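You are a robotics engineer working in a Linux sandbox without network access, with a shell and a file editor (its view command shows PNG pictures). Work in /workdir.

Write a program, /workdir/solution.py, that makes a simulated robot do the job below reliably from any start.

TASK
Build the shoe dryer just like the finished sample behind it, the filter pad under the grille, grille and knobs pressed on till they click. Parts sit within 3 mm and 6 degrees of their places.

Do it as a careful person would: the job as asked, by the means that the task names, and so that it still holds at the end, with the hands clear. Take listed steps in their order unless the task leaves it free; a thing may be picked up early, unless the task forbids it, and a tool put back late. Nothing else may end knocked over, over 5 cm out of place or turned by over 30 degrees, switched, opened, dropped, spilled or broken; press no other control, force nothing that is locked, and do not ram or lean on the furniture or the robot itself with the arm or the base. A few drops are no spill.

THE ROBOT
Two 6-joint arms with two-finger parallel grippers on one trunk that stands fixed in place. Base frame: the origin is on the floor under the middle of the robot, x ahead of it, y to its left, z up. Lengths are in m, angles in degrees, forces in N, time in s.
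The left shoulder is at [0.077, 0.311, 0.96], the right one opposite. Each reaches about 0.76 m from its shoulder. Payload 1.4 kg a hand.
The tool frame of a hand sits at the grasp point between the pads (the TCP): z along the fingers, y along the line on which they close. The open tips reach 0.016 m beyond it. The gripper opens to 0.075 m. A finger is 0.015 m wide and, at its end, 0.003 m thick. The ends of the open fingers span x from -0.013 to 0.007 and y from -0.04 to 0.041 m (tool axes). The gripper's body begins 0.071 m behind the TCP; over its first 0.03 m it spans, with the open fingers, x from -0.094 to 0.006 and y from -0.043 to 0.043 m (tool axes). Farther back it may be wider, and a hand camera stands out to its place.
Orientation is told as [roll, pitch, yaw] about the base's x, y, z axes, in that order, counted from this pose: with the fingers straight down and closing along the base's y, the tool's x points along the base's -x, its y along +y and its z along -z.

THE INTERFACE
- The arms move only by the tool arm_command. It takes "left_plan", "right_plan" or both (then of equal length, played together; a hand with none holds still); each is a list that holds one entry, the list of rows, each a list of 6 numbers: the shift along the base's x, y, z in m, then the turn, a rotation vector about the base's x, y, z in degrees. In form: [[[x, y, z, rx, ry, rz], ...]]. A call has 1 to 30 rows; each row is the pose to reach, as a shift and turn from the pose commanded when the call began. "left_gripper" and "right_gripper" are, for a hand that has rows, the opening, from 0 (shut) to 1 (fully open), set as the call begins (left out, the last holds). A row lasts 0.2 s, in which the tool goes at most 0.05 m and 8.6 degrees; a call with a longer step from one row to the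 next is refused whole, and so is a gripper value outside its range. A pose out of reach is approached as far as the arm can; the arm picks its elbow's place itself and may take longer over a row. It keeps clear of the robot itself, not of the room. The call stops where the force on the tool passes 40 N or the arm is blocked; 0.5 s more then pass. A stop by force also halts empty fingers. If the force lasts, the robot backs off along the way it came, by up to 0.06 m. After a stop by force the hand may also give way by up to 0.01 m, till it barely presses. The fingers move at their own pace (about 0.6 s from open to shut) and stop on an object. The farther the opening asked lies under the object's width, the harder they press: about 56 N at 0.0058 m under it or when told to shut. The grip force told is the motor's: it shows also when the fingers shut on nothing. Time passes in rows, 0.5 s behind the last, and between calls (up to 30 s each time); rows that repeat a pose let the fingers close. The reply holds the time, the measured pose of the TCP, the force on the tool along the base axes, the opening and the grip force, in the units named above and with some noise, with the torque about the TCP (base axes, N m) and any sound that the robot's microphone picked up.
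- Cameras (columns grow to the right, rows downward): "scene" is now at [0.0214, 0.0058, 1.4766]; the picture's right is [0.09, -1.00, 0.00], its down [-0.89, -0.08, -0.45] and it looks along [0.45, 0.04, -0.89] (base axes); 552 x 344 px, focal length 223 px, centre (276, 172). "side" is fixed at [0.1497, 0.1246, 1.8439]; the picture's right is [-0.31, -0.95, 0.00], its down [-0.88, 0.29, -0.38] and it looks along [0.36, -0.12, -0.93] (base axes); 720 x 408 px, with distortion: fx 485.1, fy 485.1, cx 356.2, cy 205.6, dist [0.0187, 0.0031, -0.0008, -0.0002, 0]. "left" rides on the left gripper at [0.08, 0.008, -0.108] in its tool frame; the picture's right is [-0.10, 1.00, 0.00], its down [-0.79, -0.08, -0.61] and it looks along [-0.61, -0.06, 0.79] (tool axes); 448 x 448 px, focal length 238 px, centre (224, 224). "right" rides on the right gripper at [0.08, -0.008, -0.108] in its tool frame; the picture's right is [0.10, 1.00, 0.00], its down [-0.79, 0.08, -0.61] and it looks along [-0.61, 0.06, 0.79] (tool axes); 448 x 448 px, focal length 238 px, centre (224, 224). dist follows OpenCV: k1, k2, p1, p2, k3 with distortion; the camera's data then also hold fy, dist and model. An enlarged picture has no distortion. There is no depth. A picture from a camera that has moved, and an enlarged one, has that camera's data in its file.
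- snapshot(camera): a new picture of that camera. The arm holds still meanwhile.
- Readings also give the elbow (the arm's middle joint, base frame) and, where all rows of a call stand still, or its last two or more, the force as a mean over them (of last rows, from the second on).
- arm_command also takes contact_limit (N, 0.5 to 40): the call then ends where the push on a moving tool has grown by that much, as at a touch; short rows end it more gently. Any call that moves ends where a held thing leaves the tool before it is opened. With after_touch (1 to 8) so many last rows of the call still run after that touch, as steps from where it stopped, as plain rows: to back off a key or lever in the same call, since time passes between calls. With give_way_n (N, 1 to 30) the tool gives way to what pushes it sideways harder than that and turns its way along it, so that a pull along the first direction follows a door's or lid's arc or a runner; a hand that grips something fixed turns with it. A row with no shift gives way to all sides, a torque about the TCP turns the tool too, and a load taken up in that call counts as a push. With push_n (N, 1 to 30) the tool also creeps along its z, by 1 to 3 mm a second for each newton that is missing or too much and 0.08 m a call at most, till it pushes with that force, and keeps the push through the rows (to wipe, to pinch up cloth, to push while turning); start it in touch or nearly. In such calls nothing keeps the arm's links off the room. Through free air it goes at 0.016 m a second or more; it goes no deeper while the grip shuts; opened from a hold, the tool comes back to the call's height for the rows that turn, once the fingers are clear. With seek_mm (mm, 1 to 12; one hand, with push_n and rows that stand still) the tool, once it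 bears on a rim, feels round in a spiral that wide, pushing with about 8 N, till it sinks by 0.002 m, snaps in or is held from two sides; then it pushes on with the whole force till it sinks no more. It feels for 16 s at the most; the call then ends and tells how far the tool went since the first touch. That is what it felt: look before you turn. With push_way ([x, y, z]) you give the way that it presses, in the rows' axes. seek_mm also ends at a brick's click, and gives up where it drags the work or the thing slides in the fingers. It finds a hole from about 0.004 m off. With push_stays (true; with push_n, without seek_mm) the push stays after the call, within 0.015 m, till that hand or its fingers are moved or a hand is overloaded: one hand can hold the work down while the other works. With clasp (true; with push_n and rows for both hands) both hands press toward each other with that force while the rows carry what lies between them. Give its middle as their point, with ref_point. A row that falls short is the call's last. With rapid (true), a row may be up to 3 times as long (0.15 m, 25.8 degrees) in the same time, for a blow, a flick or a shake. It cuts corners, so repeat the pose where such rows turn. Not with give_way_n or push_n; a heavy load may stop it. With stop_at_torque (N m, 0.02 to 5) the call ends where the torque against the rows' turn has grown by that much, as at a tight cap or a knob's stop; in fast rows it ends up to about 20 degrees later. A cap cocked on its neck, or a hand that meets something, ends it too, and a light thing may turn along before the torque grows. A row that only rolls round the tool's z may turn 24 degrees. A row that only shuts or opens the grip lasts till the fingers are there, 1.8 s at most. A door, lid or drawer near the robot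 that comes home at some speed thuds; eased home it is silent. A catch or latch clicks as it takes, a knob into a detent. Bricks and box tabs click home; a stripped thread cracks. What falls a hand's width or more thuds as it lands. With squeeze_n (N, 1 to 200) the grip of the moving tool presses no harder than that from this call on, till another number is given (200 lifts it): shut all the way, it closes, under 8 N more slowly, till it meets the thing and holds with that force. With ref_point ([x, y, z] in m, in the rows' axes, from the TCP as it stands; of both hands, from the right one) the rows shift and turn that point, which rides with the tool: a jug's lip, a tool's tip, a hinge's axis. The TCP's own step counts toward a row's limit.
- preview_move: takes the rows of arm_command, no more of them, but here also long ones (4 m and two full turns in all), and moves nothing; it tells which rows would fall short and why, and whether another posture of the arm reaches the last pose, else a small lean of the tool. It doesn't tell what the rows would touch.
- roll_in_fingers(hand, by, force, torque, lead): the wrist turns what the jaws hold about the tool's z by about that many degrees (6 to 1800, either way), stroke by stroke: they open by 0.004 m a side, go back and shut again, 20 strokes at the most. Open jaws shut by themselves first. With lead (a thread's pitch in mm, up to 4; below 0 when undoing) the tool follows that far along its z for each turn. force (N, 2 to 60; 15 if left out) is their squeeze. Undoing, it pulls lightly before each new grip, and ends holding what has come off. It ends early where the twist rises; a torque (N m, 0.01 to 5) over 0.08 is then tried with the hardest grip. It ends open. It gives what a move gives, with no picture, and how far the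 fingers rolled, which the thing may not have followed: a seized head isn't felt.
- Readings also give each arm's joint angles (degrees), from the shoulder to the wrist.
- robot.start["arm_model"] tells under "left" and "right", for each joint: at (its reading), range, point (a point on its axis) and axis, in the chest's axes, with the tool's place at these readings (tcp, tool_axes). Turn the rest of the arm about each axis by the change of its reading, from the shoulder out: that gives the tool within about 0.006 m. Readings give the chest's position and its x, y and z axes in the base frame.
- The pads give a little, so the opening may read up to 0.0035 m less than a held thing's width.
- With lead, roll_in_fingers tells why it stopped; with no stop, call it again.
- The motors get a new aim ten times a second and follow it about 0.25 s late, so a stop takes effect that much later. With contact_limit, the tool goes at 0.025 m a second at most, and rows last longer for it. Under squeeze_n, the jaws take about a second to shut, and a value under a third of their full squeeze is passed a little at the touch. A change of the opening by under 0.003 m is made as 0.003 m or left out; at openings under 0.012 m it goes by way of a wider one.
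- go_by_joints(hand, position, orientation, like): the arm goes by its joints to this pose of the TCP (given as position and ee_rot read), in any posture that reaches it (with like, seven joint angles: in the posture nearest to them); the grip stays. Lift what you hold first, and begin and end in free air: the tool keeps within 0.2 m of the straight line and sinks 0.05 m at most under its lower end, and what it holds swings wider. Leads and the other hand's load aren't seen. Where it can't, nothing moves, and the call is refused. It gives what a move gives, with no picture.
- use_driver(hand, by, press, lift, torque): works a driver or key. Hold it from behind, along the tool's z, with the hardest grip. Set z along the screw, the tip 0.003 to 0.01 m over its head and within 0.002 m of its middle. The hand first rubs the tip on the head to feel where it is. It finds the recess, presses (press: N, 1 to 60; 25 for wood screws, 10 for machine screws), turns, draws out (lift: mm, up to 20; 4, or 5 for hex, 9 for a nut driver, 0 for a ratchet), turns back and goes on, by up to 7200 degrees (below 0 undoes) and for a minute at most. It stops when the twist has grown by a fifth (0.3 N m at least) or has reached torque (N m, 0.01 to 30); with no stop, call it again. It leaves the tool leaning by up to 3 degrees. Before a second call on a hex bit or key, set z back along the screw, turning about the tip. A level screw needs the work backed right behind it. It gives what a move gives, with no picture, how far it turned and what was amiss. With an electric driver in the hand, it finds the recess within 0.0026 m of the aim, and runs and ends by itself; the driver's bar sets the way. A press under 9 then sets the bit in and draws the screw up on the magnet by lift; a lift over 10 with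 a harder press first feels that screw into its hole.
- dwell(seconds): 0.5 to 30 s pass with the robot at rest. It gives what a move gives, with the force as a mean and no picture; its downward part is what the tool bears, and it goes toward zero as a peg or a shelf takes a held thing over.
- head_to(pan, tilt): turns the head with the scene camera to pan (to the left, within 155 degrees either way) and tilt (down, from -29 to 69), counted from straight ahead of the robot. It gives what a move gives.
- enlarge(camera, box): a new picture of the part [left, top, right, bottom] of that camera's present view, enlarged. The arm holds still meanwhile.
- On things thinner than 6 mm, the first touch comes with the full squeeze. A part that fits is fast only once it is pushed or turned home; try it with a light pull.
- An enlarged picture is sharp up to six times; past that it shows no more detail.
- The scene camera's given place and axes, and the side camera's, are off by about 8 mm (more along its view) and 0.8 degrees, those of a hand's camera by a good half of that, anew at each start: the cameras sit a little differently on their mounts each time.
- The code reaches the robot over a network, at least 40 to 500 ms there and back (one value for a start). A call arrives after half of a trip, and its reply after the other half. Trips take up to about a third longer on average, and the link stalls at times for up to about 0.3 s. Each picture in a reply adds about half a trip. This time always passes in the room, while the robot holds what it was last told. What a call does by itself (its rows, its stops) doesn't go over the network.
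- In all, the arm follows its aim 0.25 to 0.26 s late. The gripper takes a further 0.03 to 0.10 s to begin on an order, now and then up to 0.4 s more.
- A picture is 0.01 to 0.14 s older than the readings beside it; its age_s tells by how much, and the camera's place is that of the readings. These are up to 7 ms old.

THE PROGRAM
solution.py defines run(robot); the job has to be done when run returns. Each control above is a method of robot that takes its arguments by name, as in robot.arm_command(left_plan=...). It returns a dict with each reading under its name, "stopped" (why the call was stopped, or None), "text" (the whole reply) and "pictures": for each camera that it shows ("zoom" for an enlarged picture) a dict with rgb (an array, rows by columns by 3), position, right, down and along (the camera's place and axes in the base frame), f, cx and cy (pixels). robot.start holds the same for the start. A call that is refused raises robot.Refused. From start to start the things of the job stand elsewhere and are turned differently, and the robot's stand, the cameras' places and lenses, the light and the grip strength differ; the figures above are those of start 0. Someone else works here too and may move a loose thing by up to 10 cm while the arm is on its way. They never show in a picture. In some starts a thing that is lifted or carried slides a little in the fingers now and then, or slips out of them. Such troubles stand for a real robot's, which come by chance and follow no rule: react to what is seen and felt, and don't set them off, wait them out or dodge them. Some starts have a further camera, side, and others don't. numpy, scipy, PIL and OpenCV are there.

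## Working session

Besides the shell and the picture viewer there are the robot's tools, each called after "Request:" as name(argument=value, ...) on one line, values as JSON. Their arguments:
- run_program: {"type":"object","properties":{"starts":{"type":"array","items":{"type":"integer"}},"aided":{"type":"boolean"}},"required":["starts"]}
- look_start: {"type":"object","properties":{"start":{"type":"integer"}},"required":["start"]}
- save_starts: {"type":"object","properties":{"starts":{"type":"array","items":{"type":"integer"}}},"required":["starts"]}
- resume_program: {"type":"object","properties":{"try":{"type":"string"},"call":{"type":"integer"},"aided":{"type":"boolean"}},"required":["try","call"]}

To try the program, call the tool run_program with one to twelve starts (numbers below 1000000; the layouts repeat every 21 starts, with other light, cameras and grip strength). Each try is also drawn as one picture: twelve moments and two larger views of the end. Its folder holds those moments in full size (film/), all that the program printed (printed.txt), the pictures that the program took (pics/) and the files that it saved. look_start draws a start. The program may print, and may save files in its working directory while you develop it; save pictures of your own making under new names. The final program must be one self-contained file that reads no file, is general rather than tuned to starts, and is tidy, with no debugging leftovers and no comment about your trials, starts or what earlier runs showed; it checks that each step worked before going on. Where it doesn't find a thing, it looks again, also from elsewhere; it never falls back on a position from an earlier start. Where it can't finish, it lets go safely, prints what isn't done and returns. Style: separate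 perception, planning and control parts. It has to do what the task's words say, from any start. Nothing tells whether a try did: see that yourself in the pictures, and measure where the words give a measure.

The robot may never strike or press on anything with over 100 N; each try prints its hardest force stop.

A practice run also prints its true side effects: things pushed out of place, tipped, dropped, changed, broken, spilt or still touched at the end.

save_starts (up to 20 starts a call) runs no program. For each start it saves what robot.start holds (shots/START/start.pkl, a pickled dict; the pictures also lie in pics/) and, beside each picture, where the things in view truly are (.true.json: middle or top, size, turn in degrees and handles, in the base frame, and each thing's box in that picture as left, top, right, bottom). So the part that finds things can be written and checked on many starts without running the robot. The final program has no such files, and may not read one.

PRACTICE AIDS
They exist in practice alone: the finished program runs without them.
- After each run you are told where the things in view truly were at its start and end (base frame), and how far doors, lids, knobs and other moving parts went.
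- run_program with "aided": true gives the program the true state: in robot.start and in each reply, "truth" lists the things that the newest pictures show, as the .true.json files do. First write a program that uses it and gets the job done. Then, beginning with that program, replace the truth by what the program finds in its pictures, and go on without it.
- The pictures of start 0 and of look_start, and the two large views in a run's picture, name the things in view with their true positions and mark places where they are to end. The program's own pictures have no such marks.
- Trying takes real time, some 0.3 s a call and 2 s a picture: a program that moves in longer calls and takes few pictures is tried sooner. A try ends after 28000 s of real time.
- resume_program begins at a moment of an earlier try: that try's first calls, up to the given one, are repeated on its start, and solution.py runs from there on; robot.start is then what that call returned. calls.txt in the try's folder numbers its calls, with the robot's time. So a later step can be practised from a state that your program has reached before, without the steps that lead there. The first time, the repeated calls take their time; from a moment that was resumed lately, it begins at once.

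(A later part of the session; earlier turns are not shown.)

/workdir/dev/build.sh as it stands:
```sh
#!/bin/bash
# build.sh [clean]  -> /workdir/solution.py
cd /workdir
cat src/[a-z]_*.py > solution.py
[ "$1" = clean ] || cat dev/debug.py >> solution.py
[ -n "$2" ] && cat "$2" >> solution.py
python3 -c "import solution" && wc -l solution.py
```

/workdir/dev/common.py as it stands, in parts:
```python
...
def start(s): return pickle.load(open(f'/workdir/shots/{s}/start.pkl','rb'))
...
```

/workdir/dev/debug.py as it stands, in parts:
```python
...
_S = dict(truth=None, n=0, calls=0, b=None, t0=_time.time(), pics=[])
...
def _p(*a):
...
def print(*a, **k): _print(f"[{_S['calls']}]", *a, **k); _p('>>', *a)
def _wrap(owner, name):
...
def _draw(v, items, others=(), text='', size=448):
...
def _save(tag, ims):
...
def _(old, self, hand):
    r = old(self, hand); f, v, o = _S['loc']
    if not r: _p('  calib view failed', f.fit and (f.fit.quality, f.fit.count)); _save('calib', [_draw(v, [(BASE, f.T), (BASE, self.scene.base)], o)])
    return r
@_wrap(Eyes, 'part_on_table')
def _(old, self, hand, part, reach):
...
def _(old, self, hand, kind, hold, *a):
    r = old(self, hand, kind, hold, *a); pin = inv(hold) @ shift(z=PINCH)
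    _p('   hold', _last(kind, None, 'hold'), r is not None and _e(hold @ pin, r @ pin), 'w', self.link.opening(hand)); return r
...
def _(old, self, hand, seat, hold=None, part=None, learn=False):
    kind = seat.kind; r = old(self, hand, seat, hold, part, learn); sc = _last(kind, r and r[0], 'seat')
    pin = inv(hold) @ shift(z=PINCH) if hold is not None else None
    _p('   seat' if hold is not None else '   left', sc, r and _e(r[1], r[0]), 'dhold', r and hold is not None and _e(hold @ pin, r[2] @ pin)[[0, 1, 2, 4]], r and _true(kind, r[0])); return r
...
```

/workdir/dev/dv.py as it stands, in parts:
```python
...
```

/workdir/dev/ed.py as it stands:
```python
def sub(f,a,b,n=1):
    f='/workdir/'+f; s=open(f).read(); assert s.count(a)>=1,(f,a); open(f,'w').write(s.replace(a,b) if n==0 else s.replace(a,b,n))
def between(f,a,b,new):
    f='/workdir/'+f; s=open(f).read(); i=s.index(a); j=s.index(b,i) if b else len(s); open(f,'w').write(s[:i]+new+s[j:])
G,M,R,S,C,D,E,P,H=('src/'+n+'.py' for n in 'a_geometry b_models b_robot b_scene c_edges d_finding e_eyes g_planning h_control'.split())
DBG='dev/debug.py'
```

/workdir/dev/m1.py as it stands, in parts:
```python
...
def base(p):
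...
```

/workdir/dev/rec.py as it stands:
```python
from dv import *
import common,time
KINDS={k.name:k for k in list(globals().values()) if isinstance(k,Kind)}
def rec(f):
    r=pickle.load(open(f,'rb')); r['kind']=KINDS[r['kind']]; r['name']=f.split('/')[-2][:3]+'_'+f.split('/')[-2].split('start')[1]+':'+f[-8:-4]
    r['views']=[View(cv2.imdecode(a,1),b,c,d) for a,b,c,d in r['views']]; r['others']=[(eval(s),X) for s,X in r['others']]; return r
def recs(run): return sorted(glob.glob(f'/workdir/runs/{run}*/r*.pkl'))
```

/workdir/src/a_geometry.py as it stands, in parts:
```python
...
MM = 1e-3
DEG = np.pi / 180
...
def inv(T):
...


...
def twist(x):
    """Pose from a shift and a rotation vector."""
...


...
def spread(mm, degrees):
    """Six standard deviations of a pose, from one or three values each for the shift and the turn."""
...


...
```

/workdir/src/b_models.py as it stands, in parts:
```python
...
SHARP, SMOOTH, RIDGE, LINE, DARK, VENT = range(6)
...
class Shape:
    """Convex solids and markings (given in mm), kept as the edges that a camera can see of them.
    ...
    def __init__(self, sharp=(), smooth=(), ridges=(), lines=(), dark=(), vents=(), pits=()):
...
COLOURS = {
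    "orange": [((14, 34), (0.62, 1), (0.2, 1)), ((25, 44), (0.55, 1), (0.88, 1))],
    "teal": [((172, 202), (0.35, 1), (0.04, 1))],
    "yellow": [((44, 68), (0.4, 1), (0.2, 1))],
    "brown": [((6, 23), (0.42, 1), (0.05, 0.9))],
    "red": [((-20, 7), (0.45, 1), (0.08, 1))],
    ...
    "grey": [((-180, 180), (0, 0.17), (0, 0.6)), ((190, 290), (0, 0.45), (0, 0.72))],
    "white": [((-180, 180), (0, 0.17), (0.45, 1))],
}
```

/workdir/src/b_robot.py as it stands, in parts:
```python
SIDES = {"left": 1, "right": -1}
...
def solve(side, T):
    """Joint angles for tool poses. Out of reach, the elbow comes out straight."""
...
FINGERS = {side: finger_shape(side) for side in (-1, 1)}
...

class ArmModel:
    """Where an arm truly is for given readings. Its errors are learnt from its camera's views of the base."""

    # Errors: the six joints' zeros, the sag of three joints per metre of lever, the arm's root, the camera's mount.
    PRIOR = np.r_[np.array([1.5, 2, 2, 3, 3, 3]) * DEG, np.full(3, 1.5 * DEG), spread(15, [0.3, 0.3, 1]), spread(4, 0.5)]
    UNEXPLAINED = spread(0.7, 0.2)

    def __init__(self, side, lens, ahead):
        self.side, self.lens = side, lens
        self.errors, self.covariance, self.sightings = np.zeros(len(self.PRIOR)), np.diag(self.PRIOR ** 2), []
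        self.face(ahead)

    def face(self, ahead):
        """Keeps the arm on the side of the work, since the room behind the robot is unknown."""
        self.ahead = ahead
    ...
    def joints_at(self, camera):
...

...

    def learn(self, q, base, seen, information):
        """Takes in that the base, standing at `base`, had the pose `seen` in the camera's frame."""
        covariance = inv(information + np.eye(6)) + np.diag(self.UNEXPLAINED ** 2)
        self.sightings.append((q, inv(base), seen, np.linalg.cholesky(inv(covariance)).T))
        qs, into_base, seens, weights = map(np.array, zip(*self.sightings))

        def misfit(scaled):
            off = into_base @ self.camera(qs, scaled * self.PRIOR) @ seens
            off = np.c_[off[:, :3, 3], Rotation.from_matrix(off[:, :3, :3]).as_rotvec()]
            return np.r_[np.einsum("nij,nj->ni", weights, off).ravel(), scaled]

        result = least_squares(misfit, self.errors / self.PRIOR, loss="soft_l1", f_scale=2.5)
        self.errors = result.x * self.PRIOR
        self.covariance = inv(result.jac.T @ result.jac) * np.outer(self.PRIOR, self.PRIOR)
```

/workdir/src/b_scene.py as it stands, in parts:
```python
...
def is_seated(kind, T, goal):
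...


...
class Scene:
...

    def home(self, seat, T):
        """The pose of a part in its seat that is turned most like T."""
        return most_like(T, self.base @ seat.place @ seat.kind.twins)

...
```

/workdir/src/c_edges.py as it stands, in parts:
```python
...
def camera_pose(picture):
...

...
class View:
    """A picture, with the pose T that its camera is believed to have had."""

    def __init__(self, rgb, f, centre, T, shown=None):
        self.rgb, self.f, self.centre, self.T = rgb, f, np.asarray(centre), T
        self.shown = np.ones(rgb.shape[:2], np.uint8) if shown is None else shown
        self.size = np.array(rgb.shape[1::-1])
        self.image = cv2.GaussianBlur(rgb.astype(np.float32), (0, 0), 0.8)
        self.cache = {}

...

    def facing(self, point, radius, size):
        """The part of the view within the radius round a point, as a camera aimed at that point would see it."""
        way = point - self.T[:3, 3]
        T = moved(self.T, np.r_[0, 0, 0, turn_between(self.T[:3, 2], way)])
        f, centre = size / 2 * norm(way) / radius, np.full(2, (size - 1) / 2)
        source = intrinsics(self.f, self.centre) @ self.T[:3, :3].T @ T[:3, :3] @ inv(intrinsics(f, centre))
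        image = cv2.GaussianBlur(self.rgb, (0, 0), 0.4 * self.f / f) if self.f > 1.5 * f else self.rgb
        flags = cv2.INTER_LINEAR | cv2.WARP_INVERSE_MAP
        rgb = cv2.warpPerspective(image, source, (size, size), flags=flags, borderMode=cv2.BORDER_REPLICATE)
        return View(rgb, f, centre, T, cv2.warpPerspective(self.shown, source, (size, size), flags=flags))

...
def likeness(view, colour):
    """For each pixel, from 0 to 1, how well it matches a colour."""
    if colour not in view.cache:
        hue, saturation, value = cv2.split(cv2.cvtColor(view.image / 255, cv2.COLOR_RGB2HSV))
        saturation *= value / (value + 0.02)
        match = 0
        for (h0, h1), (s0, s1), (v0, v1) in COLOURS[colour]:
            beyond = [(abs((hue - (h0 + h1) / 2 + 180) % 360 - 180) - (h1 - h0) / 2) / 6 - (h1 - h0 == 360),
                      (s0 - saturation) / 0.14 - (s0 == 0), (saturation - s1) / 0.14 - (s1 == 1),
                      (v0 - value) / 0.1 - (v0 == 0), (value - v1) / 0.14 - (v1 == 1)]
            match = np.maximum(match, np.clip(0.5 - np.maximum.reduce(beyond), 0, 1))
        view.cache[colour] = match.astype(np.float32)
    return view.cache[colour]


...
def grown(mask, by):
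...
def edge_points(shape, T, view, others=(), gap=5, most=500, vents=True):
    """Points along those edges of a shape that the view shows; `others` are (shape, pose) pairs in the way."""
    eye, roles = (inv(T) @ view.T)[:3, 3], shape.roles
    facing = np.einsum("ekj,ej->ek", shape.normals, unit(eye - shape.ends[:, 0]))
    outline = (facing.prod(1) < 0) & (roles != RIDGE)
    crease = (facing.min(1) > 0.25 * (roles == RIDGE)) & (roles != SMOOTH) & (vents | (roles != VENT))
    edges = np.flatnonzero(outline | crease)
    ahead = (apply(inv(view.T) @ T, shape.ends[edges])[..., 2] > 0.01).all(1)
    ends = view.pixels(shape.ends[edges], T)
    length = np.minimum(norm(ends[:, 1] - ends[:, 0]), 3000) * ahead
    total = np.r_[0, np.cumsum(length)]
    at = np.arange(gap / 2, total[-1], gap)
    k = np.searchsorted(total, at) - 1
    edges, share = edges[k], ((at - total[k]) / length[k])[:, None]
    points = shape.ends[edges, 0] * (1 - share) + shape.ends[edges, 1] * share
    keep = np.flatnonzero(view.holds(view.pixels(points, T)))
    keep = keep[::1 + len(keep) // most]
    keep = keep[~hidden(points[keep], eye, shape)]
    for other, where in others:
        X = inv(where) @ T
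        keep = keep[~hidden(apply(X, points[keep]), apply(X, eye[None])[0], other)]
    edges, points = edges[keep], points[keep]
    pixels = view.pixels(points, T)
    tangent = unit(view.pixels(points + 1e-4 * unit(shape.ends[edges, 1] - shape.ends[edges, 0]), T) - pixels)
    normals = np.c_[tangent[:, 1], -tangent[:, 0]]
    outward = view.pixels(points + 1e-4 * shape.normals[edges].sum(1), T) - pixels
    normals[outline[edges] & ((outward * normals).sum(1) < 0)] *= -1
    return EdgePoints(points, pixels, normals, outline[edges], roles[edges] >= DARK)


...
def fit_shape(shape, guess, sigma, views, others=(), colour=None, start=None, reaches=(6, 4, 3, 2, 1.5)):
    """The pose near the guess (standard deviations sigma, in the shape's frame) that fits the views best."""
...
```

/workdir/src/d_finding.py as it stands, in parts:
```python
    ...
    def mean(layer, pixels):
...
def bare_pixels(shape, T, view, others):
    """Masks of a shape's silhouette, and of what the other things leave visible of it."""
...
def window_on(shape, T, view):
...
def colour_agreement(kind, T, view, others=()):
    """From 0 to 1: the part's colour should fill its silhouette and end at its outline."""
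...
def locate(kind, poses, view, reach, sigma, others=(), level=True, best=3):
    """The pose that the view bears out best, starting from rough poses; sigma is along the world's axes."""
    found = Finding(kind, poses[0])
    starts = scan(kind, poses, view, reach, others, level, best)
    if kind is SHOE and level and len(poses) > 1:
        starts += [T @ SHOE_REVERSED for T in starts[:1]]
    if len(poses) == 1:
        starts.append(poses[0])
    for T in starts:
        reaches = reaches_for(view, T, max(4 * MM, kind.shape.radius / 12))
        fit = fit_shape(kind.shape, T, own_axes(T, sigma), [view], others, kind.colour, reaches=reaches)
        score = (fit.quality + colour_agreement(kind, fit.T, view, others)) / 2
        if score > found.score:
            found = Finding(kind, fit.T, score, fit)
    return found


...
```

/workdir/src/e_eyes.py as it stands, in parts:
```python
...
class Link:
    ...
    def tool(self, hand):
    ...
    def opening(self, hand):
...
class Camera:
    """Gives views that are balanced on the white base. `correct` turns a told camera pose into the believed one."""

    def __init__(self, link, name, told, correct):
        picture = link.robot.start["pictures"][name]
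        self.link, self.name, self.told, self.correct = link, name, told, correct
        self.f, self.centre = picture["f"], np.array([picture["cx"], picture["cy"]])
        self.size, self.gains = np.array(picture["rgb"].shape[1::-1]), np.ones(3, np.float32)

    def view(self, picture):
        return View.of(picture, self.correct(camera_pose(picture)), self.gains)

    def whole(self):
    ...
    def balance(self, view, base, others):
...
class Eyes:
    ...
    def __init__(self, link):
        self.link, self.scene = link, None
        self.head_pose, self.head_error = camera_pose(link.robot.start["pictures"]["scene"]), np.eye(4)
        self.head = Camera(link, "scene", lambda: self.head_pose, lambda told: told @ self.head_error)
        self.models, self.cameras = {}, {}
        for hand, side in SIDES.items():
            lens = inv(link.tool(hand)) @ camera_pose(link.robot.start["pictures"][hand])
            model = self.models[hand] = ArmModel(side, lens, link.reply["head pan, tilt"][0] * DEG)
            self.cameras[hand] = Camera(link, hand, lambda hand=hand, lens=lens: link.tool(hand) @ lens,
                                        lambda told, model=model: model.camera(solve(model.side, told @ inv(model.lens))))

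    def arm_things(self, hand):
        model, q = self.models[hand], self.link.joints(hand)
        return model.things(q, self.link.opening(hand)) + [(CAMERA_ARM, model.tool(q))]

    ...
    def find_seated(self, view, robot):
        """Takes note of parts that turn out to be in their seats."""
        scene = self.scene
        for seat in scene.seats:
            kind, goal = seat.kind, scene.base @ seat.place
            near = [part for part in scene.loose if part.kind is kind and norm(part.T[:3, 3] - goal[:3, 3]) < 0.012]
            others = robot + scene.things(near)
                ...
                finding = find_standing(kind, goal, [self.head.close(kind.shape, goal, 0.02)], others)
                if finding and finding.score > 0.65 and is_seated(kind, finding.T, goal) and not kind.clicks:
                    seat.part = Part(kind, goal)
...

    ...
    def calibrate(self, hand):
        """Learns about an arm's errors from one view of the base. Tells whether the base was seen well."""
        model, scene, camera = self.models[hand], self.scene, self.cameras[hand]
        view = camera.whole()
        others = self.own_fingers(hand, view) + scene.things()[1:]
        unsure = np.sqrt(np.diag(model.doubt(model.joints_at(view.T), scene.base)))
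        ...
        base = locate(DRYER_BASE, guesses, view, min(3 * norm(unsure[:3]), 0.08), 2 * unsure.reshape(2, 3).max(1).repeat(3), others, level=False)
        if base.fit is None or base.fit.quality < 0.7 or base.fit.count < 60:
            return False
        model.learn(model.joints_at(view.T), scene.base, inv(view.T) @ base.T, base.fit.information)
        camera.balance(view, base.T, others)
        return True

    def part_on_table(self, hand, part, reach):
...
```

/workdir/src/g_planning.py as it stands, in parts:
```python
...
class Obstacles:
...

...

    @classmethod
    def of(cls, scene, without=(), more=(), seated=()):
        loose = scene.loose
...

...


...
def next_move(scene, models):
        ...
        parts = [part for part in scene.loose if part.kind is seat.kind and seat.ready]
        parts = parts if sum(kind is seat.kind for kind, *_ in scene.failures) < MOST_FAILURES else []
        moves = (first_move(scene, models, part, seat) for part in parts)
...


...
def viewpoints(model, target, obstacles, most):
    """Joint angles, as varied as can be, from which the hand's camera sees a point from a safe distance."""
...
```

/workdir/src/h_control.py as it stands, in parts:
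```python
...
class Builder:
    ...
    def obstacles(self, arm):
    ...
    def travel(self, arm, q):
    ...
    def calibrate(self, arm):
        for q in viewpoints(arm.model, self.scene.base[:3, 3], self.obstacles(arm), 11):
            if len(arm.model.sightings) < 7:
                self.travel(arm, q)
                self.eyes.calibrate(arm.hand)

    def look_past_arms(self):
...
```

```bash
cd /workdir/dev; cat > e1.py <<'EOF'
from ed import *
between(R,'    def learn(self, q, base, seen, information):',None,'''    def learn(self, q, base, seen, information):
        """Takes in that the base, standing at `base`, had the pose `seen` in the camera's frame."""
        covariance = inv(information + np.eye(6)) + np.diag(self.UNEXPLAINED ** 2)
        self.sightings.append((q, inv(base), seen, np.linalg.cholesky(inv(covariance)).T))
        self.refit()

    def learn_tcp(self, seen):
        """Takes in where the TCP lies in the camera's frame."""
        self.tcps.append(seen)
        self.refit()

    def refit(self):
        qs, into_base, seens, weights = map(np.array, zip(*self.sightings))

        def misfit(scaled):
            errors = scaled * self.PRIOR
            off = into_base @ self.camera(qs, errors) @ seens
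            off = np.c_[off[:, :3, 3], Rotation.from_matrix(off[:, :3, :3]).as_rotvec()]
            tcp = np.reshape(self.tcps, (-1, 3)) - inv(self.lens @ twist(errors[15:]))[:3, 3]
            return np.r_[np.einsum("nij,nj->ni", weights, off).ravel(), (tcp / self.TCP_DOUBT).ravel(), scaled]

        result = least_squares(misfit, self.errors / self.PRIOR, loss="soft_l1", f_scale=2.5)
        self.errors = result.x * self.PRIOR
        self.covariance = inv(result.jac.T @ result.jac) * np.outer(self.PRIOR, self.PRIOR)


''')
sub(R,'''    PRIOR = np.r_[np.array([1.5, 2, 2, 3, 3, 3]) * DEG, np.full(3, 1.5 * DEG), spread(15, [0.3, 0.3, 1]), spread(4, 0.5)]
    UNEXPLAINED = spread(0.7, 0.2)
''','''    PRIOR = np.r_[np.array([1.5, 2, 2, 3, 3, 3, 1.5, 1.5, 1.5]) * DEG, spread(15, [0.3, 0.3, 1]), spread([4, 4, 7], 0.5)]
    UNEXPLAINED = spread(0.7, 0.2)
    TCP_DOUBT = np.array([0.3, 0.5, 1.5]) * MM
''')
sub(R,'''        self.errors, self.covariance, self.sightings = np.zeros(len(self.PRIOR)), np.diag(self.PRIOR ** 2), []
''','''        self.errors, self.covariance = np.zeros(len(self.PRIOR)), np.diag(self.PRIOR ** 2)
        self.sightings, self.tcps = [], []
''')
sub(R,'''class ArmModel:
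    """Where an arm truly is for given readings. Its errors are learnt from its camera's views of the base."""''','''def fingertips(opening):
    tips = [solid + [0, side * opening / 2, 0] for side in FINGERS for solid in FINGERS[side].solids[:2]]
    return Shape(smooth=np.array(tips) / MM)


class ArmModel:
    """Where an arm truly is for given readings. Its errors are learnt from its camera's views."""''')
sub(E,'''        """Learns about an arm's errors from one view of the base. Tells whether the base was seen well."""
        model, scene, camera = self.models[hand], self.scene, self.cameras[hand]
        view = camera.whole()
''','''        """Learns about an arm's errors from one view of the base, if the base is seen well. Returns the view."""
        model, scene, camera = self.models[hand], self.scene, self.cameras[hand]
        view = camera.whole()
''')
sub(E,'''        if base.fit is None or base.fit.quality < 0.7 or base.fit.count < 60:
            return False
        model.learn(model.joints_at(view.T), scene.base, inv(view.T) @ base.T, base.fit.information)
        camera.balance(view, base.T, others)
        return True
''','''        if base.fit and base.fit.quality > 0.7 and base.fit.count > 60:
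            model.learn(model.joints_at(view.T), scene.base, inv(view.T) @ base.T, base.fit.information)
            camera.balance(view, base.T, others)
        return view

    def find_fingertips(self, hand, views):
        """Learns where the fingers are from views in which they stand before different backgrounds."""
        model, tips = self.models[hand], fingertips(self.link.opening(hand))
        views = [View(view.rgb, view.f, view.centre, model.mount) for view in views]
        fit = fit_shape(tips, np.eye(4), spread(4, 0.3), views, reaches=(9, 6, 4, 3, 2, 1.5))
        if fit.quality > 0.4:
            model.learn_tcp((inv(model.mount) @ fit.T)[:3, 3])
''')
sub(H,'''        for q in viewpoints(arm.model, self.scene.base[:3, 3], self.obstacles(arm), 11):
            if len(arm.model.sightings) < 7:
                self.travel(arm, q)
                self.eyes.calibrate(arm.hand)
''','''        views = []
        for q in viewpoints(arm.model, self.scene.base[:3, 3], self.obstacles(arm), 11):
            if len(arm.model.sightings) < 7:
                self.travel(arm, q)
                views.append(self.eyes.calibrate(arm.hand))
        if arm.model.sightings:
            self.eyes.find_fingertips(arm.hand, views)
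''')
sub(DBG,'''    r = old(self, hand); f, v, o = _S['loc']
    if not r:''','''    n = len(self.models[hand].sightings); r = old(self, hand); f, v, o = _S['loc']
    if n == len(self.models[hand].sightings):''')
sub(DBG,'''@_wrap(Eyes, 'part_on_table')''','''@_wrap(Eyes, 'find_fingertips')
def _(old, self, hand, views):
    m = self.models[hand]; a = inv(m.mount)[:3, 3]; old(self, hand, views)
    _p('tips', hand, m.tcps and ((m.tcps[0] - a) * 1000, (m.tcps[0] - inv(m.mount)[:3, 3]) * 1000))
    _save('tips', [_draw(View(v.rgb, v.f, v.centre, m.mount), [(fingertips(self.link.opening(hand)), np.eye(4))], size=672) for v in views[:2]])
@_wrap(Eyes, 'part_on_table')''')
EOF
python3 e1.py; cd ..; dev/build.sh; cat runs/019_start5/log.txt | cut -c1-170 | sed -n 1,75p
```

```text
2281 solution.py
[8] base [556.1 -73.3 778.7] -89.3337284538748 [('heat ', 48, 1), ('timer', 98, 1), ('cedar', 0, 1), ('short', 31, 1), ('short', 93, 1), ('mitte', 31, 1), ('mitte', 93, 1
[17] search: missing 13 found 13 still []
[17] true base? [569.7 -69.8 790.] [0.3 -0.2 -0. -0. 0. 0.]
[32] calib left 7 res [0.7 0.9 0.6 0.1 0.1 0.1] [0.6 0.2 -0.1 4.5 -0. -0.5 0.3 -0.3 -0.1 -3.7 -7.5 -8.1 0.1 -0.1 0.3 -3.8 -4.4 12.1 0.3 -0.3 -0.1] [106.9 99.2 94.6]
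[48] calib right 7 res [0.7 0.4 0.3 0.1 0.1 0.1] [-0.5 -0.2 0.3 -3.1 2.9 -0.7 1. 0. 0.2 -24.7 -9. -6.8 -0.3 -0.1 -0.2 0.2 1.6 10.2 -0.4 -0.1 -0.1] [104.5 98.9 96.9]
[49] == filter pad right seat cost 1.8 w 60 tilt 30>30 from [473. -302.2 728.7] to [523.6 -3.7 758.7] t=153 real=109
[52] look 0.73 moved [-2.8 -1.4 -0. 0.1 0.3 -0.2] e[-1.6 -2.3 0.] t0 tool err 
[56] look 0.74 moved [0.2 -2.1 -0.3 0.4 0.8 -0.2] e[-1.3 -4.4 -0.2] t0 tool err [-0.2 -1. -1.6 0.3 1. -0.1]
[59] hold 0.32/0.52/0.72/0.72 [-1.9 0.7 -1.7 0. 0.5 -0.3] w 0.0597
[63] seat 0.66/0.66 [-2.2 -4.1 37.9 -0.1 -0.1 -0.6] dhold [0.4 -0. -0.2 -0.1] e[0.1 -0. 0.9] t2
[70] seat 0.72/0.73 [-0.9 0.3 24.8 -0.1 -0.6 0.3] dhold [0.4 -0.2 -0.3 -0.6] e[-0.6 0.3 0.9] t2
[77] seat 0.73/0.73 [-0.7 1.7 24.2 -0.1 0. 0.1] dhold [0.1 -0.1 -0.1 0.1] e[-0.3 -0.2 1.2] t1
[85] seat 0.70/0.70 [0. 0.4 25.8 0.1 -0.1 0.] dhold [-0. 0.1 0.2 -0.2] e[0.3 0.4 0.8] t1
[86] lower 25.8 20:9.6/4N True [-0.7 -0.1]
[89] seat 0.85 [0.1 0.1 15.6 0.1 -3. 0.] dhold [0.6 -0. 0.3 -2.9] e[-0.1 0.1 0.7] t1
[94] left 0.70/0.80 [1.2 0.2 -0.2 -0.9 -3.2 -1.3] dhold False e[1. 0.3 -0.2] t0
[102] == filter grille left seat cost 2.1 w 44 tilt 30>30 from [395.2 -21.3 728.7] to [523.6 -3.7 778.7] t=233 real=170
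[105] look 0.74 moved [1.2 1.2 0.1 -0.2 1.7 -0.2] e[2.2 1.1 0.] t0 tool err 
[111] look 0.89 moved [-1.8 0.9 -0.4 0.4 -1.3 0.2] e[0.2 2. -0.4] t0 tool err [-2.1 0.9 -3.4 0.3 -1.5 0.1]
[117] look 0.89 moved [0.6 0.5 -0.4 -0. -0.2 0.1] e[0.8 2.4 -0.8] t0 tool err [0.3 1.7 -2.9 0.4 -0.2 0.1]
[120] hold 0.85 [0.4 2.3 -0.6 -0.2 0.3 0.2] w 0.0429
[124] seat 0.74/0.74 [-2.6 2.6 33.7 2.3 -0.6 0.4] dhold [0.2 -0. 1. 2.] e[0.6 0.4 -0.4] t1
[132] seat 0.76 [0.9 0.7 5.2 0.1 0.2 -0.8] dhold [0.2 -0.3 -0.2 0.2] e[0.2 -0.3 -0.9] t2
[138] seat 0.75 [0. 0.6 6. -0.2 0.3 0.1] dhold [-0.1 -0.1 0. -0.1] e[-0.6 -0.4 -1.1] t2
[145] !! ['heard: snap'] None
[146] lower 6.0 14:5.0/5N 26:6.6/8N 38:8.2/9N 50:9.7/12N 62:10.9/15N 74:12.2/18N 86:13.3/21N 18:7.8/1N True [-1.3 -1.9]
[151] left 0.82 [-0.3 0.7 0.9 0. 0.2 0.5] dhold False e[0. 0.7 0.8] t0
[159] == heat knob left seat cost 1.9 w 28 tilt 40>40 from [465.4 227.4 728.7] to [525. -121.7 779.7] t=334 real=246
[163] look 0.60 moved [-1.7 -0.3 0. 0. 0.2 0.1] e[-0.8 -0.6 0.] t0 tool err 
[166] look 0.53 moved [0.4 -0.1 -0.7 -0. 0. -0.] e[-0.5 -0.7 -0.7] t0 tool err [-0.4 -0.1 -1.6 -0.1 0.2 0.1]
[169] hold 0.60/0.61 [-1.1 2. 1. 0. -0.2 -0.] w 0.0266
[173] seat 0.53/0.65 [1.6 4.7 42.9 0.6 -0.2 -0.1] dhold [0. 0.1 -1.1 0.6] e[0.9 -0.4 -0.1] t1
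[181] seat 0.66/0.67 [0.3 -0.6 12.9 -0.2 -0.3 -0.1] dhold [-0.1 0. 0. -0.3] e[0.5 -0.5 -0.1] t0
[188] !! ['heard: snap'] None
[189] lower 12.9 23:12.6/4N 35:13.9/7N 47:14.9/10N 59:16.0/13N 71:17.0/14N 83:18.2/19N 95:20.3/22N 27:14.4/4N True [0.2 -1.2]
[194] left 0.64/0.62 [-0.3 0. 0.8 -0.8 -0.2 -0.3] dhold False e[-0. 0.2 0.8] t0
[202] == timer knob right seat cost 1.5 w 28 tilt 15>15 from [473.6 -370.9 728.7] to [525.5 -171.6 779.7] t=408 real=306
[205] look 0.91 moved [-2. -1.2 -0.3 -0.2 0.4 -0.5] e[-2. -1.8 -0.3] t0 tool err 
[208] look 0.90 moved [-0.1 -0.3 0.3 -0.1 0.2 -0.9] e[-2. -2.1 -0.1] t0 tool err [1.2 -0.2 0.9 -0.1 0.1 -0.9]
[211] hold 0.82 [-0.4 0.5 -0.3 -0. -0.3 -0.] w 0.027
[215] seat 0.81 [0.7 -0.5 42.9 0.3 -0.2 -0.1] dhold [0. -0. -0.6 -0.1] e[1. 0.4 -0.1] t1
[220] seat 0.82 [-0.3 1.2 15.9 0.3 -0. -0.1] dhold [0.1 0. -0.1 0.1] e[0. 0.1 -0.1] t0
[227] seat 0.83 [0.2 0.6 15. 0.1 -0.1 0.1] dhold [0. -0. -0. -0.1] e[0.4 -0.4 -0.] t0
[231] !! ['heard: snap'] None
[232] lower 15.0 27:14.4/4N 39:14.8/10N 51:15.1/12N 63:16.4/17N 25:15.3/2N True [0.5 -1.8]
[237] left 0.85 [0. 0. 0.3 -0.2 0.4 0.] dhold False e[0.4 0.1 0.3] t0
[244] == cedar block right seat cost 1.2 w 16 tilt 25>25 from [361. -331.5 728.7] to [524.4 -73.7 758.7] t=475 real=358
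[247] look 0.85 moved [-1.1 -1.6 0.1 -0.6 0.1 2.2] e[-1.1 -2.4 0.6] t0 tool err 
[250] look 0.79 moved [-0. -0.9 0.6 -0. 0.1 -0.2] e[-1.1 -3.3 1.2] t0 tool err [0.8 -1.7 1. 0.2 0.2 -0.3]
[253] hold 0.73/0.76 [-0.4 0.5 -0.3 -0.2 -1.3 0.1] w 0.0152
[257] seat 0.84 [-6.1 1.8 52. -0.5 0.2 0.1] dhold [0.7 0.1 -2.5 0.1] e[-0.7 0. 1.5] t1
[265] seat 0.90 [1.8 -0.9 24.6 -0.2 1.1 0.1] dhold [-0.6 0. 1.6 1.3] e[0.5 0.1 0.1] t1
[273] seat 0.89 [-0.1 -1.6 21.8 -0.1 0.3 -0.3] dhold [-0.1 0. 0.2 0.1] e[0.3 0.5 0.3] t1
[280] seat 0.90 [-0. 0.8 24.6 -0.1 -0. -0.3] dhold [0.1 0. -0.1 0.1] e[0.3 -0.2 0.1] t1
[282] lower 24.6 37:24.5/4N 34:24.5/2N True [0.6 -0.5]
[285] seat 0.81 [-1.2 0.3 1.1 -0.1 0.3 -0.3] dhold [0.9 -0.1 -1.2 0.4] e[-0.8 0.3 0.6] t1
[290] left 0.93 [0.3 0.3 0.7 -0.2 -0.7 -0.2] dhold False e[0.4 0.4 1.2] t0
[297] == short duct right seat cost 1.6 w 32 tilt 30>30 from [352.1 -438.3 728.7] to [586.6 -103.9 758.7] t=558 real=420
[300] look 0.97 moved [-1.1 -1.1 1.4 -0.3 0.6 -0.4] e[0.1 -1.5 1.4] t0 tool err 
[303] look 0.93 moved [-0. -0.4 0.1 0. 0.1 0.2] e[0.2 -1.9 1.5] t0 tool err [-0.9 0.4 0.6 0.1 0.2 0.2]
[306] hold 0.88 [-0.1 0.6 -0.2 0.1 0.1 -0.1] w 0.0312
[310] seat 0.89 [-7.6 0.3 47.9 -0.5 0.5 -0.1] dhold [0.1 0. -1. 0.] e[1. -0.2 -0.1] t0
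[319] seat 0.86 [0.2 0.3 24.5 0.2 0.2 0.1] dhold [0.1 0. -0.1 -0.1] e[0.6 0.1 0.5] t1
[321] lower 24.5 34:24.0/5N 31:23.9/3N True [-0.8 0.1]
[324] seat 0.86 [-0.3 -0.1 0.4 0.2 0.3 -0.] dhold [0.1 -0.1 -0. 0.3] e[0.1 -0.3 0.4] t1
[329] left 0.90 [-0.1 -0.1 0. -0.1 0.3 0.6] dhold False e[0.3 0. 0.] t0
[336] == short duct left table cost 2.1 w 24 tilt 20>20 from [564.8 150.3 728.7] to [394.2 84.8 728.7] t=622 real=466
[339] look 0.98 moved [-1.8 4.6 -0.3 0.5 0.3 0.8] e[-1.2 4.7 -0.3] t0 tool err 
[342] look 0.97 moved [0.5 0.6 -0.6 0.1 0.4 0.1] e[-0.3 5.3 -0.9] t0 tool err [0.5 0.3 -1.5 0.2 0.5 0.1]
[345] hold 0.93 [0.2 2.3 -0.8 0.7 0.2 0.] w 0.0232
[347] hold 0.94 [-0. -0. 0.1 0.1 -0.2 0.2] w 0.0232
[358] == short duct right seat cost 1.1 w 32 tilt 30>30 from [397.1 91.4 728.8] to [587.4 -165.9 758.7] t=666 real=496
[362] look 0.97 moved [0.2 -0.2 1.4 0.2 0.2 -0.6] e[0.3 -0.7 1.4] t0 tool err 
[365] look 0.90 moved [0.1 -0.4 -0. 0.1 0.4 0.7] e[0.8 -1.1 1.4] t0 tool err [0.8 -0.2 -1.1 -0.1 0.5 0.5]
[368] hold 0.87 [-0.7 0.6 -1.4 -0. -0.1 -0.2] w 0.0312
```

```bash
cd /workdir; cat dev/show.py; cat > dev/t22.py <<'EOF'
from rec import *
import sys
rows=[]
for f in [x for run in sys.argv[1:] for x in recs(run)]:
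    r=rec(f); k=r['kind']; v=r['views'][0]
    if r['tag']=='look':
        F=locate(k,[r['T']],v,.006,spread([2.5,2.5,1.2],[.6,.6,4]),r['others'],best=1); T=F.T; q=F.fit.quality if F.fit else 0
    else:
        F=fit_shape(k.shape,r['T'],spread(1.5,1.5),r['views'],r['others'],k.colour,reaches=(3,2,1.5)); T=F.T; q=F.quality
    c=colour_agreement(k,T,v,r['others'])
    w=window_on(k.shape,T,v); own,bare=bare_pixels(k.shape,T,w,r['others']); ins=(grown(own,-2)&bare)>0
    hsv=cv2.cvtColor(w.image/255,cv2.COLOR_RGB2HSV)[ins] if ins.any() else np.zeros((1,3))
    hsv[:,0]=(hsv[:,0]+60)%360-60
    rows.append((k.name,r['tag'],r['name'],q,c,likeness(w,k.colour)[ins].mean() if ins.any() else 0,np.percentile(hsv,[10,50,90],axis=0).T*[[1],[100],[100]]))
for n,t,name,q,c,i,h in sorted(rows,key=lambda r:(r[0],r[3]+r[4])):
    if q+c<1.35: print(n[:8],t,name,f'q{q:.2f} c{c:.2f} in{i:.2f}',*[x.round().astype(int) for x in h])
print(len(rows))
EOF
cd dev; python3 t22.py 019
```

```text
import sys; sys.path.insert(0,'/workdir/dev')
from common import *
# show.py run cols height items...   item: call number, a-b range, or dNNNN debug picture
run,cols,h=sys.argv[1],int(sys.argv[2]),int(sys.argv[3]); P=pics(run); d=glob.glob(f'/workdir/runs/{run}*')[0]; ims=[]
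for it in sys.argv[4:]:
    if it[0]=='d': fs=[(it,f) for f in glob.glob(f'{d}/d{int(it[1:]):04d}_*.jpg')]
    else:
        a,b=(it.split('-')*2)[:2] if '-' not in it else it.split('-'); fs=[(c,P[c]) for c in range(int(a),int(b)+1) if c in P]
    for c,f in fs:
        im=load(f); k=h/im.shape[0]; ims.append(label(cv2.resize(im,None,fx=k,fy=k,interpolation=cv2.INTER_AREA),'   '*4*(it[0]=='d')+str(c)))
rows=[np.hstack(ims[i:i+cols]) for i in range(0,len(ims),cols)]; W=max(r.shape[1] for r in rows)
save('/workdir/v/a.png',np.vstack([np.pad(r,((0,0),(0,W-r.shape[1]),(0,0))) for r in rows])); print(len(ims),W)
filter p hold 019_5:0059 q0.00 c0.00 in0.00 [174 211 219] [ 0  6 33] [11 41 94]
filter p seat 019_5:0063 q0.62 c0.63 in0.63 [44 45 46] [56 79 81] [47 56 59]
heat kno look 019_5:0166 q0.36 c0.68 in0.68 [-10   1   3] [17 95 98] [ 9 16 82]
heat kno look 019_5:0163 q0.57 c0.61 in0.61 [-7  1  3] [23 94 97] [19 31 96]
heat kno seat 019_5:0194 q0.62 c0.65 in0.65 [-5  0  1] [35 76 85] [32 46 93]
heat kno hold 019_5:0169 q0.53 c0.77 in0.77 [-16   2   3] [12 93 96] [24 30 86]
mitten n look 019_5:0409 q0.78 c0.48 in0.48 [169 172 185] [59 78 83] [ 5 13 16]
mitten n hold 019_5:0412 q0.78 c0.55 in0.55 [170 173 181] [59 76 80] [ 5 14 21]
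shoe noz look 019_5:0713 q0.32 c0.40 in0.41 [ 7 11 17] [92 96 98] [14 21 37]
shoe noz seat 019_5:0720 q0.58 c0.57 in0.57 [ 8 15 20] [88 93 96] [13 40 66]
shoe noz seat 019_5:0740 q0.75 c0.45 in0.45 [ 7 14 17] [87 94 97] [11 29 41]
shoe noz seat 019_5:0664 q0.41 c0.85 in0.85 [15 21 23] [68 87 93] [39 67 80]
shoe noz seat 019_5:0674 q0.46 c0.85 in0.85 [15 21 23] [68 87 93] [38 68 82]
shoe noz seat 019_5:0679 q0.47 c0.84 in0.84 [15 20 22] [63 86 90] [40 75 84]
shoe noz seat 019_5:0735 q0.78 c0.56 in0.56 [ 8 15 20] [89 94 97] [12 36 59]
119
```

```bash
cd /workdir; python3 dev/show.py 019 4 330 d59 d166 d163 d409 d695 d713 ; cp v/a.png v/b.png; python3 dev/show.py 019 2 330 d63 d720 d664 d740; python3 -c "
import cv2,numpy as np
a=cv2.imread('/workdir/v/b.png');b=cv2.imread('/workdir/v/a.png');W=max(a.shape[1],b.shape[1])
cv2.imwrite('/workdir/v/a.png',np.vstack([np.pad(x,((0,0),(0,W-x.shape[1]),(0,0))) for x in (a,b)]))"
```

```text
6 1520
4 1720
```

View /workdir/v/a.png

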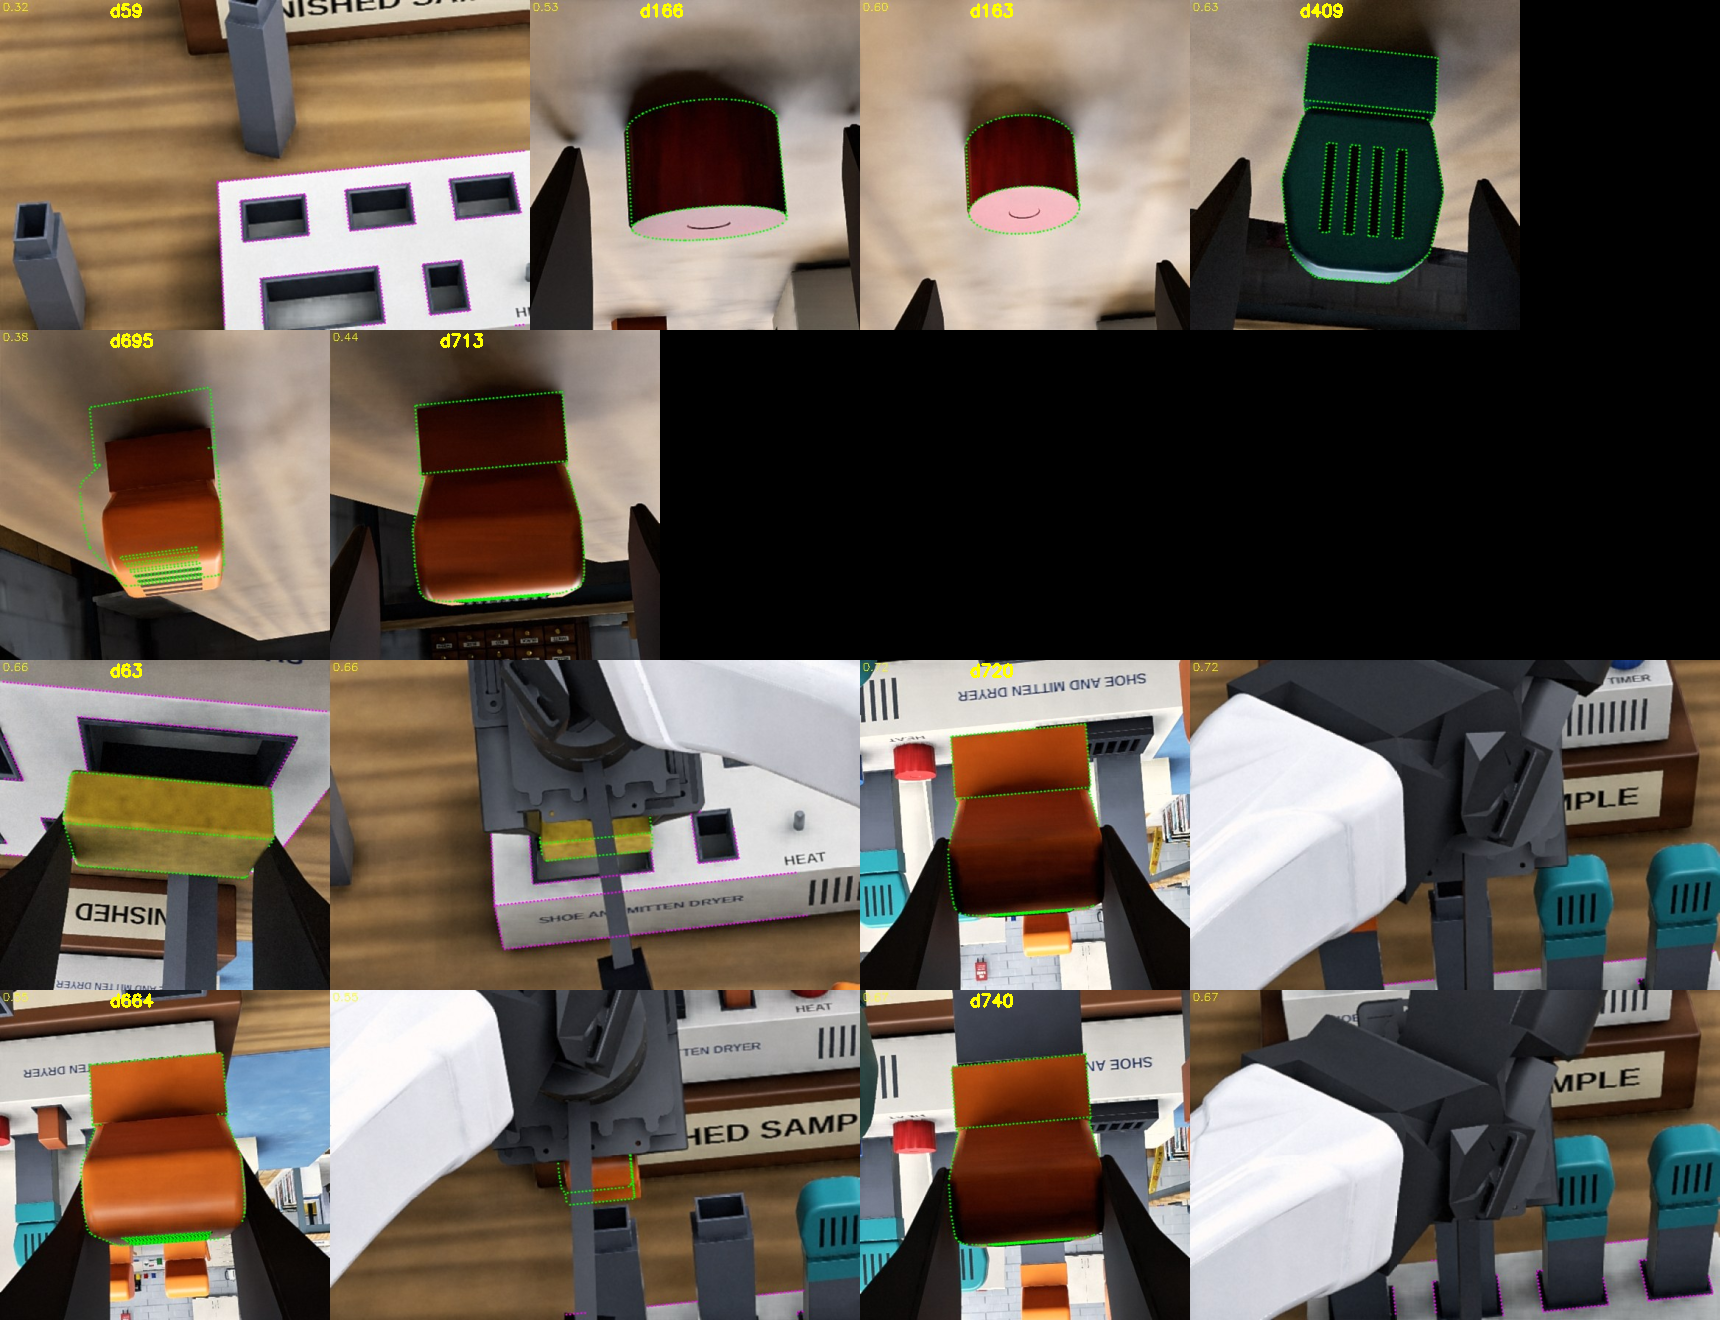

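```bash
cd /workdir/dev; cat > e1.py <<'EOF'
from ed import *
sub(M,'''    "white": [((-180, 180), (0, 0.17), (0.45, 1))],
}
''','''    "white": [((-180, 180), (0, 0.17), (0.45, 1))],
}
# The hands' cameras also see the parts in deep shade and, at a flat angle, with glare.
SHADE_AND_GLARE = {
    "orange": [((4, 22), (0.75, 1), (0, 0.7))],
    "teal": [((162, 202), (0.35, 1), (0, 0.4))],
    "yellow": [((37, 68), (0.55, 1), (0, 0.7))],
    "brown": [((2, 23), (0.55, 1), (0, 0.4))],
    "red": [((-22, 9), (0.55, 1), (0, 0.4)), ((-30, 0), (0.1, 1), (0.7, 1))],
    "blue": [((207, 250), (0.5, 1), (0, 0.4)), ((207, 245), (0.2, 1), (0.7, 1))],
}
HAND_COLOURS = {name: boxes + SHADE_AND_GLARE.get(name, []) for name, boxes in COLOURS.items()}
''')
sub(C,'''    def __init__(self, rgb, f, centre, T, shown=None):
        self.rgb, self.f, self.centre, self.T = rgb, f, np.asarray(centre), T
''','''    def __init__(self, rgb, f, centre, T, colours=COLOURS, shown=None):
        self.rgb, self.f, self.centre, self.T, self.colours = rgb, f, np.asarray(centre), T, colours
''')
between(C,'''    @classmethod
    def of(cls, picture''','''    def facing''','')
sub(C,'''        return View(rgb, f, centre, T, cv2.warpPerspective(self.shown, source, (size, size), flags=flags))''',
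'''        shown = cv2.warpPerspective(self.shown, source, (size, size), flags=flags)
        return View(rgb, f, centre, T, self.colours, shown)''')
sub(C,'in COLOURS[colour]:','in view.colours[colour]:')
sub(C,'''    crease = (facing.min(1) > 0.25 * (roles == RIDGE)) &''','''    crease = (facing.min(1) > 0.25 * np.isin(roles, (RIDGE, VENT))) &''')
sub(E,'''    def __init__(self, link, name, told, correct):''','''    def __init__(self, link, name, told, correct, colours=COLOURS):''')
sub(E,'''self.link, self.name, self.told, self.correct = link, name, told, correct''','''self.link, self.name, self.told, self.correct, self.colours = link, name, told, correct, colours''')
sub(E,'''        return View.of(picture, self.correct(camera_pose(picture)), self.gains)''','''        rgb = np.clip(picture["rgb"] * self.gains, 0, 255).astype(np.uint8)
        centre = (picture["cx"] - 0.5, picture["cy"] - 0.5)
        return View(rgb, picture["f"], centre, self.correct(camera_pose(picture)), self.colours)''')
between(E,'''        for hand, side in SIDES.items():
            lens =''','''    def arm_things''','''        for hand in SIDES:
            self.add_arm(hand)

    def add_arm(self, hand):
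        link = self.link
        lens = inv(link.tool(hand)) @ camera_pose(link.robot.start["pictures"][hand])
        model = self.models[hand] = ArmModel(SIDES[hand], lens, link.reply["head pan, tilt"][0] * DEG)
        self.cameras[hand] = Camera(link, hand, lambda: link.tool(hand) @ lens,
                                    lambda told: model.camera(solve(model.side, told @ inv(lens))), HAND_COLOURS)

''')
sub(D,'''    if len(poses) == 1:
        starts.append(poses[0])
    for T in starts:''','''    for T in [*starts, poses[0]]:''')
sub(E,'''        """Takes note of parts that turn out to be in their seats."""
        scene = self.scene
        for seat in scene.seats:
''','''        """Takes note of parts that turn out to be in their seats after a failed move."""
        scene = self.scene
        for seat in (seat for seat in scene.seats if scene.failed(seat.kind) and not seat.kind.clicks):
''')
sub(E,''' and is_seated(kind, finding.T, goal) and not kind.clicks:''',''' and is_seated(kind, finding.T, goal):''')
sub(S,'''    def home(self, seat, T):''','''    def failed(self, kind):
        return sum(other is kind for other, *_ in self.failures)

    def home(self, seat, T):''')
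sub(P,'''sum(kind is seat.kind for kind, *_ in scene.failures) <''','''scene.failed(seat.kind) <''')
sub('dev/rec.py','''View(cv2.imdecode(a,1),b,c,d) for a,b,c,d in r['views']''','''View(cv2.imdecode(a,1),b,c,d,COLOURS if i else HAND_COLOURS) for i,(a,b,c,d) in enumerate(r['views'])''')
sub(DBG,'''    r = old(self, hand, kind, hold, *a); pin''','''    _S.pop('bf', 0); r = old(self, hand, kind, hold, *a); pin''')
sub(DBG,'''    kind = seat.kind; r = old(self, hand, seat''','''    _S.pop('bf', 0); kind = seat.kind; r = old(self, hand, seat''')
EOF
python3 e1.py; cd ..; dev/build.sh; grep -n "View.of" -r dev/*.py | head; cd dev; python3 t22.py 019
```

```text
2294 solution.py
dev/e1.py:31:sub(E,'''        return View.of(picture, self.correct(camera_pose(picture)), self.gains)''','''        rgb = np.clip(picture["rgb"] * self.gains, 0, 255).astype(np.uint8)
dev/t10.py:13:        h=l['tag'].split(':')[1];v=View.of(l['pic'],M[h].camera(q_pic(M[h],l['pic'])))
dev/t11.py:4:    h=l['tag'].split(':')[1];q=q_pic(M[h],l['pic']);v=View.of(l['pic'],M[h].camera(q))
dev/t12.py:5:    h=l['tag'].split(':')[1];q=q_pic(M[h],l['pic']);v=View.of(l['pic'],M[h].camera(q))
dev/t12.py:17:    v=View.of(l['pic'],m.camera(q_pic(m,l['pic'])));k=l['tag'].split(':')[0]
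dev/t13.py:6:    q=q_pic(m,l['pic']);v=View.of(l['pic'],m.camera(q));F=fit_shape(BASE,B0,spread(8,1.5),[v],reaches=(40,28,20,14,10,6,4,3,2,1.5))
dev/t13.py:13:    v=View.of(l['pic'],m.camera(q_pic(m,l['pic'])));k=l['tag'].split(':')[0]
dev/t5.py:17:    S=start(0);v=View.of(S['pictures']['scene'],camera_pose(S['pictures']['scene']));th=[]
dev/t6.py:9:        v=View.of(l['pic'],M['left'].camera(q_of(l,'left')));m=M['right'];q=q_of(l,'right')
dev/t6.py:15:        v=View.of(S['pictures'][c],camera_pose(S['pictures'][c]));th=[]
filter p hold 019_5:0059 q0.00 c0.00 in0.00 [174 211 219] [ 0  6 33] [11 41 94]
119
```

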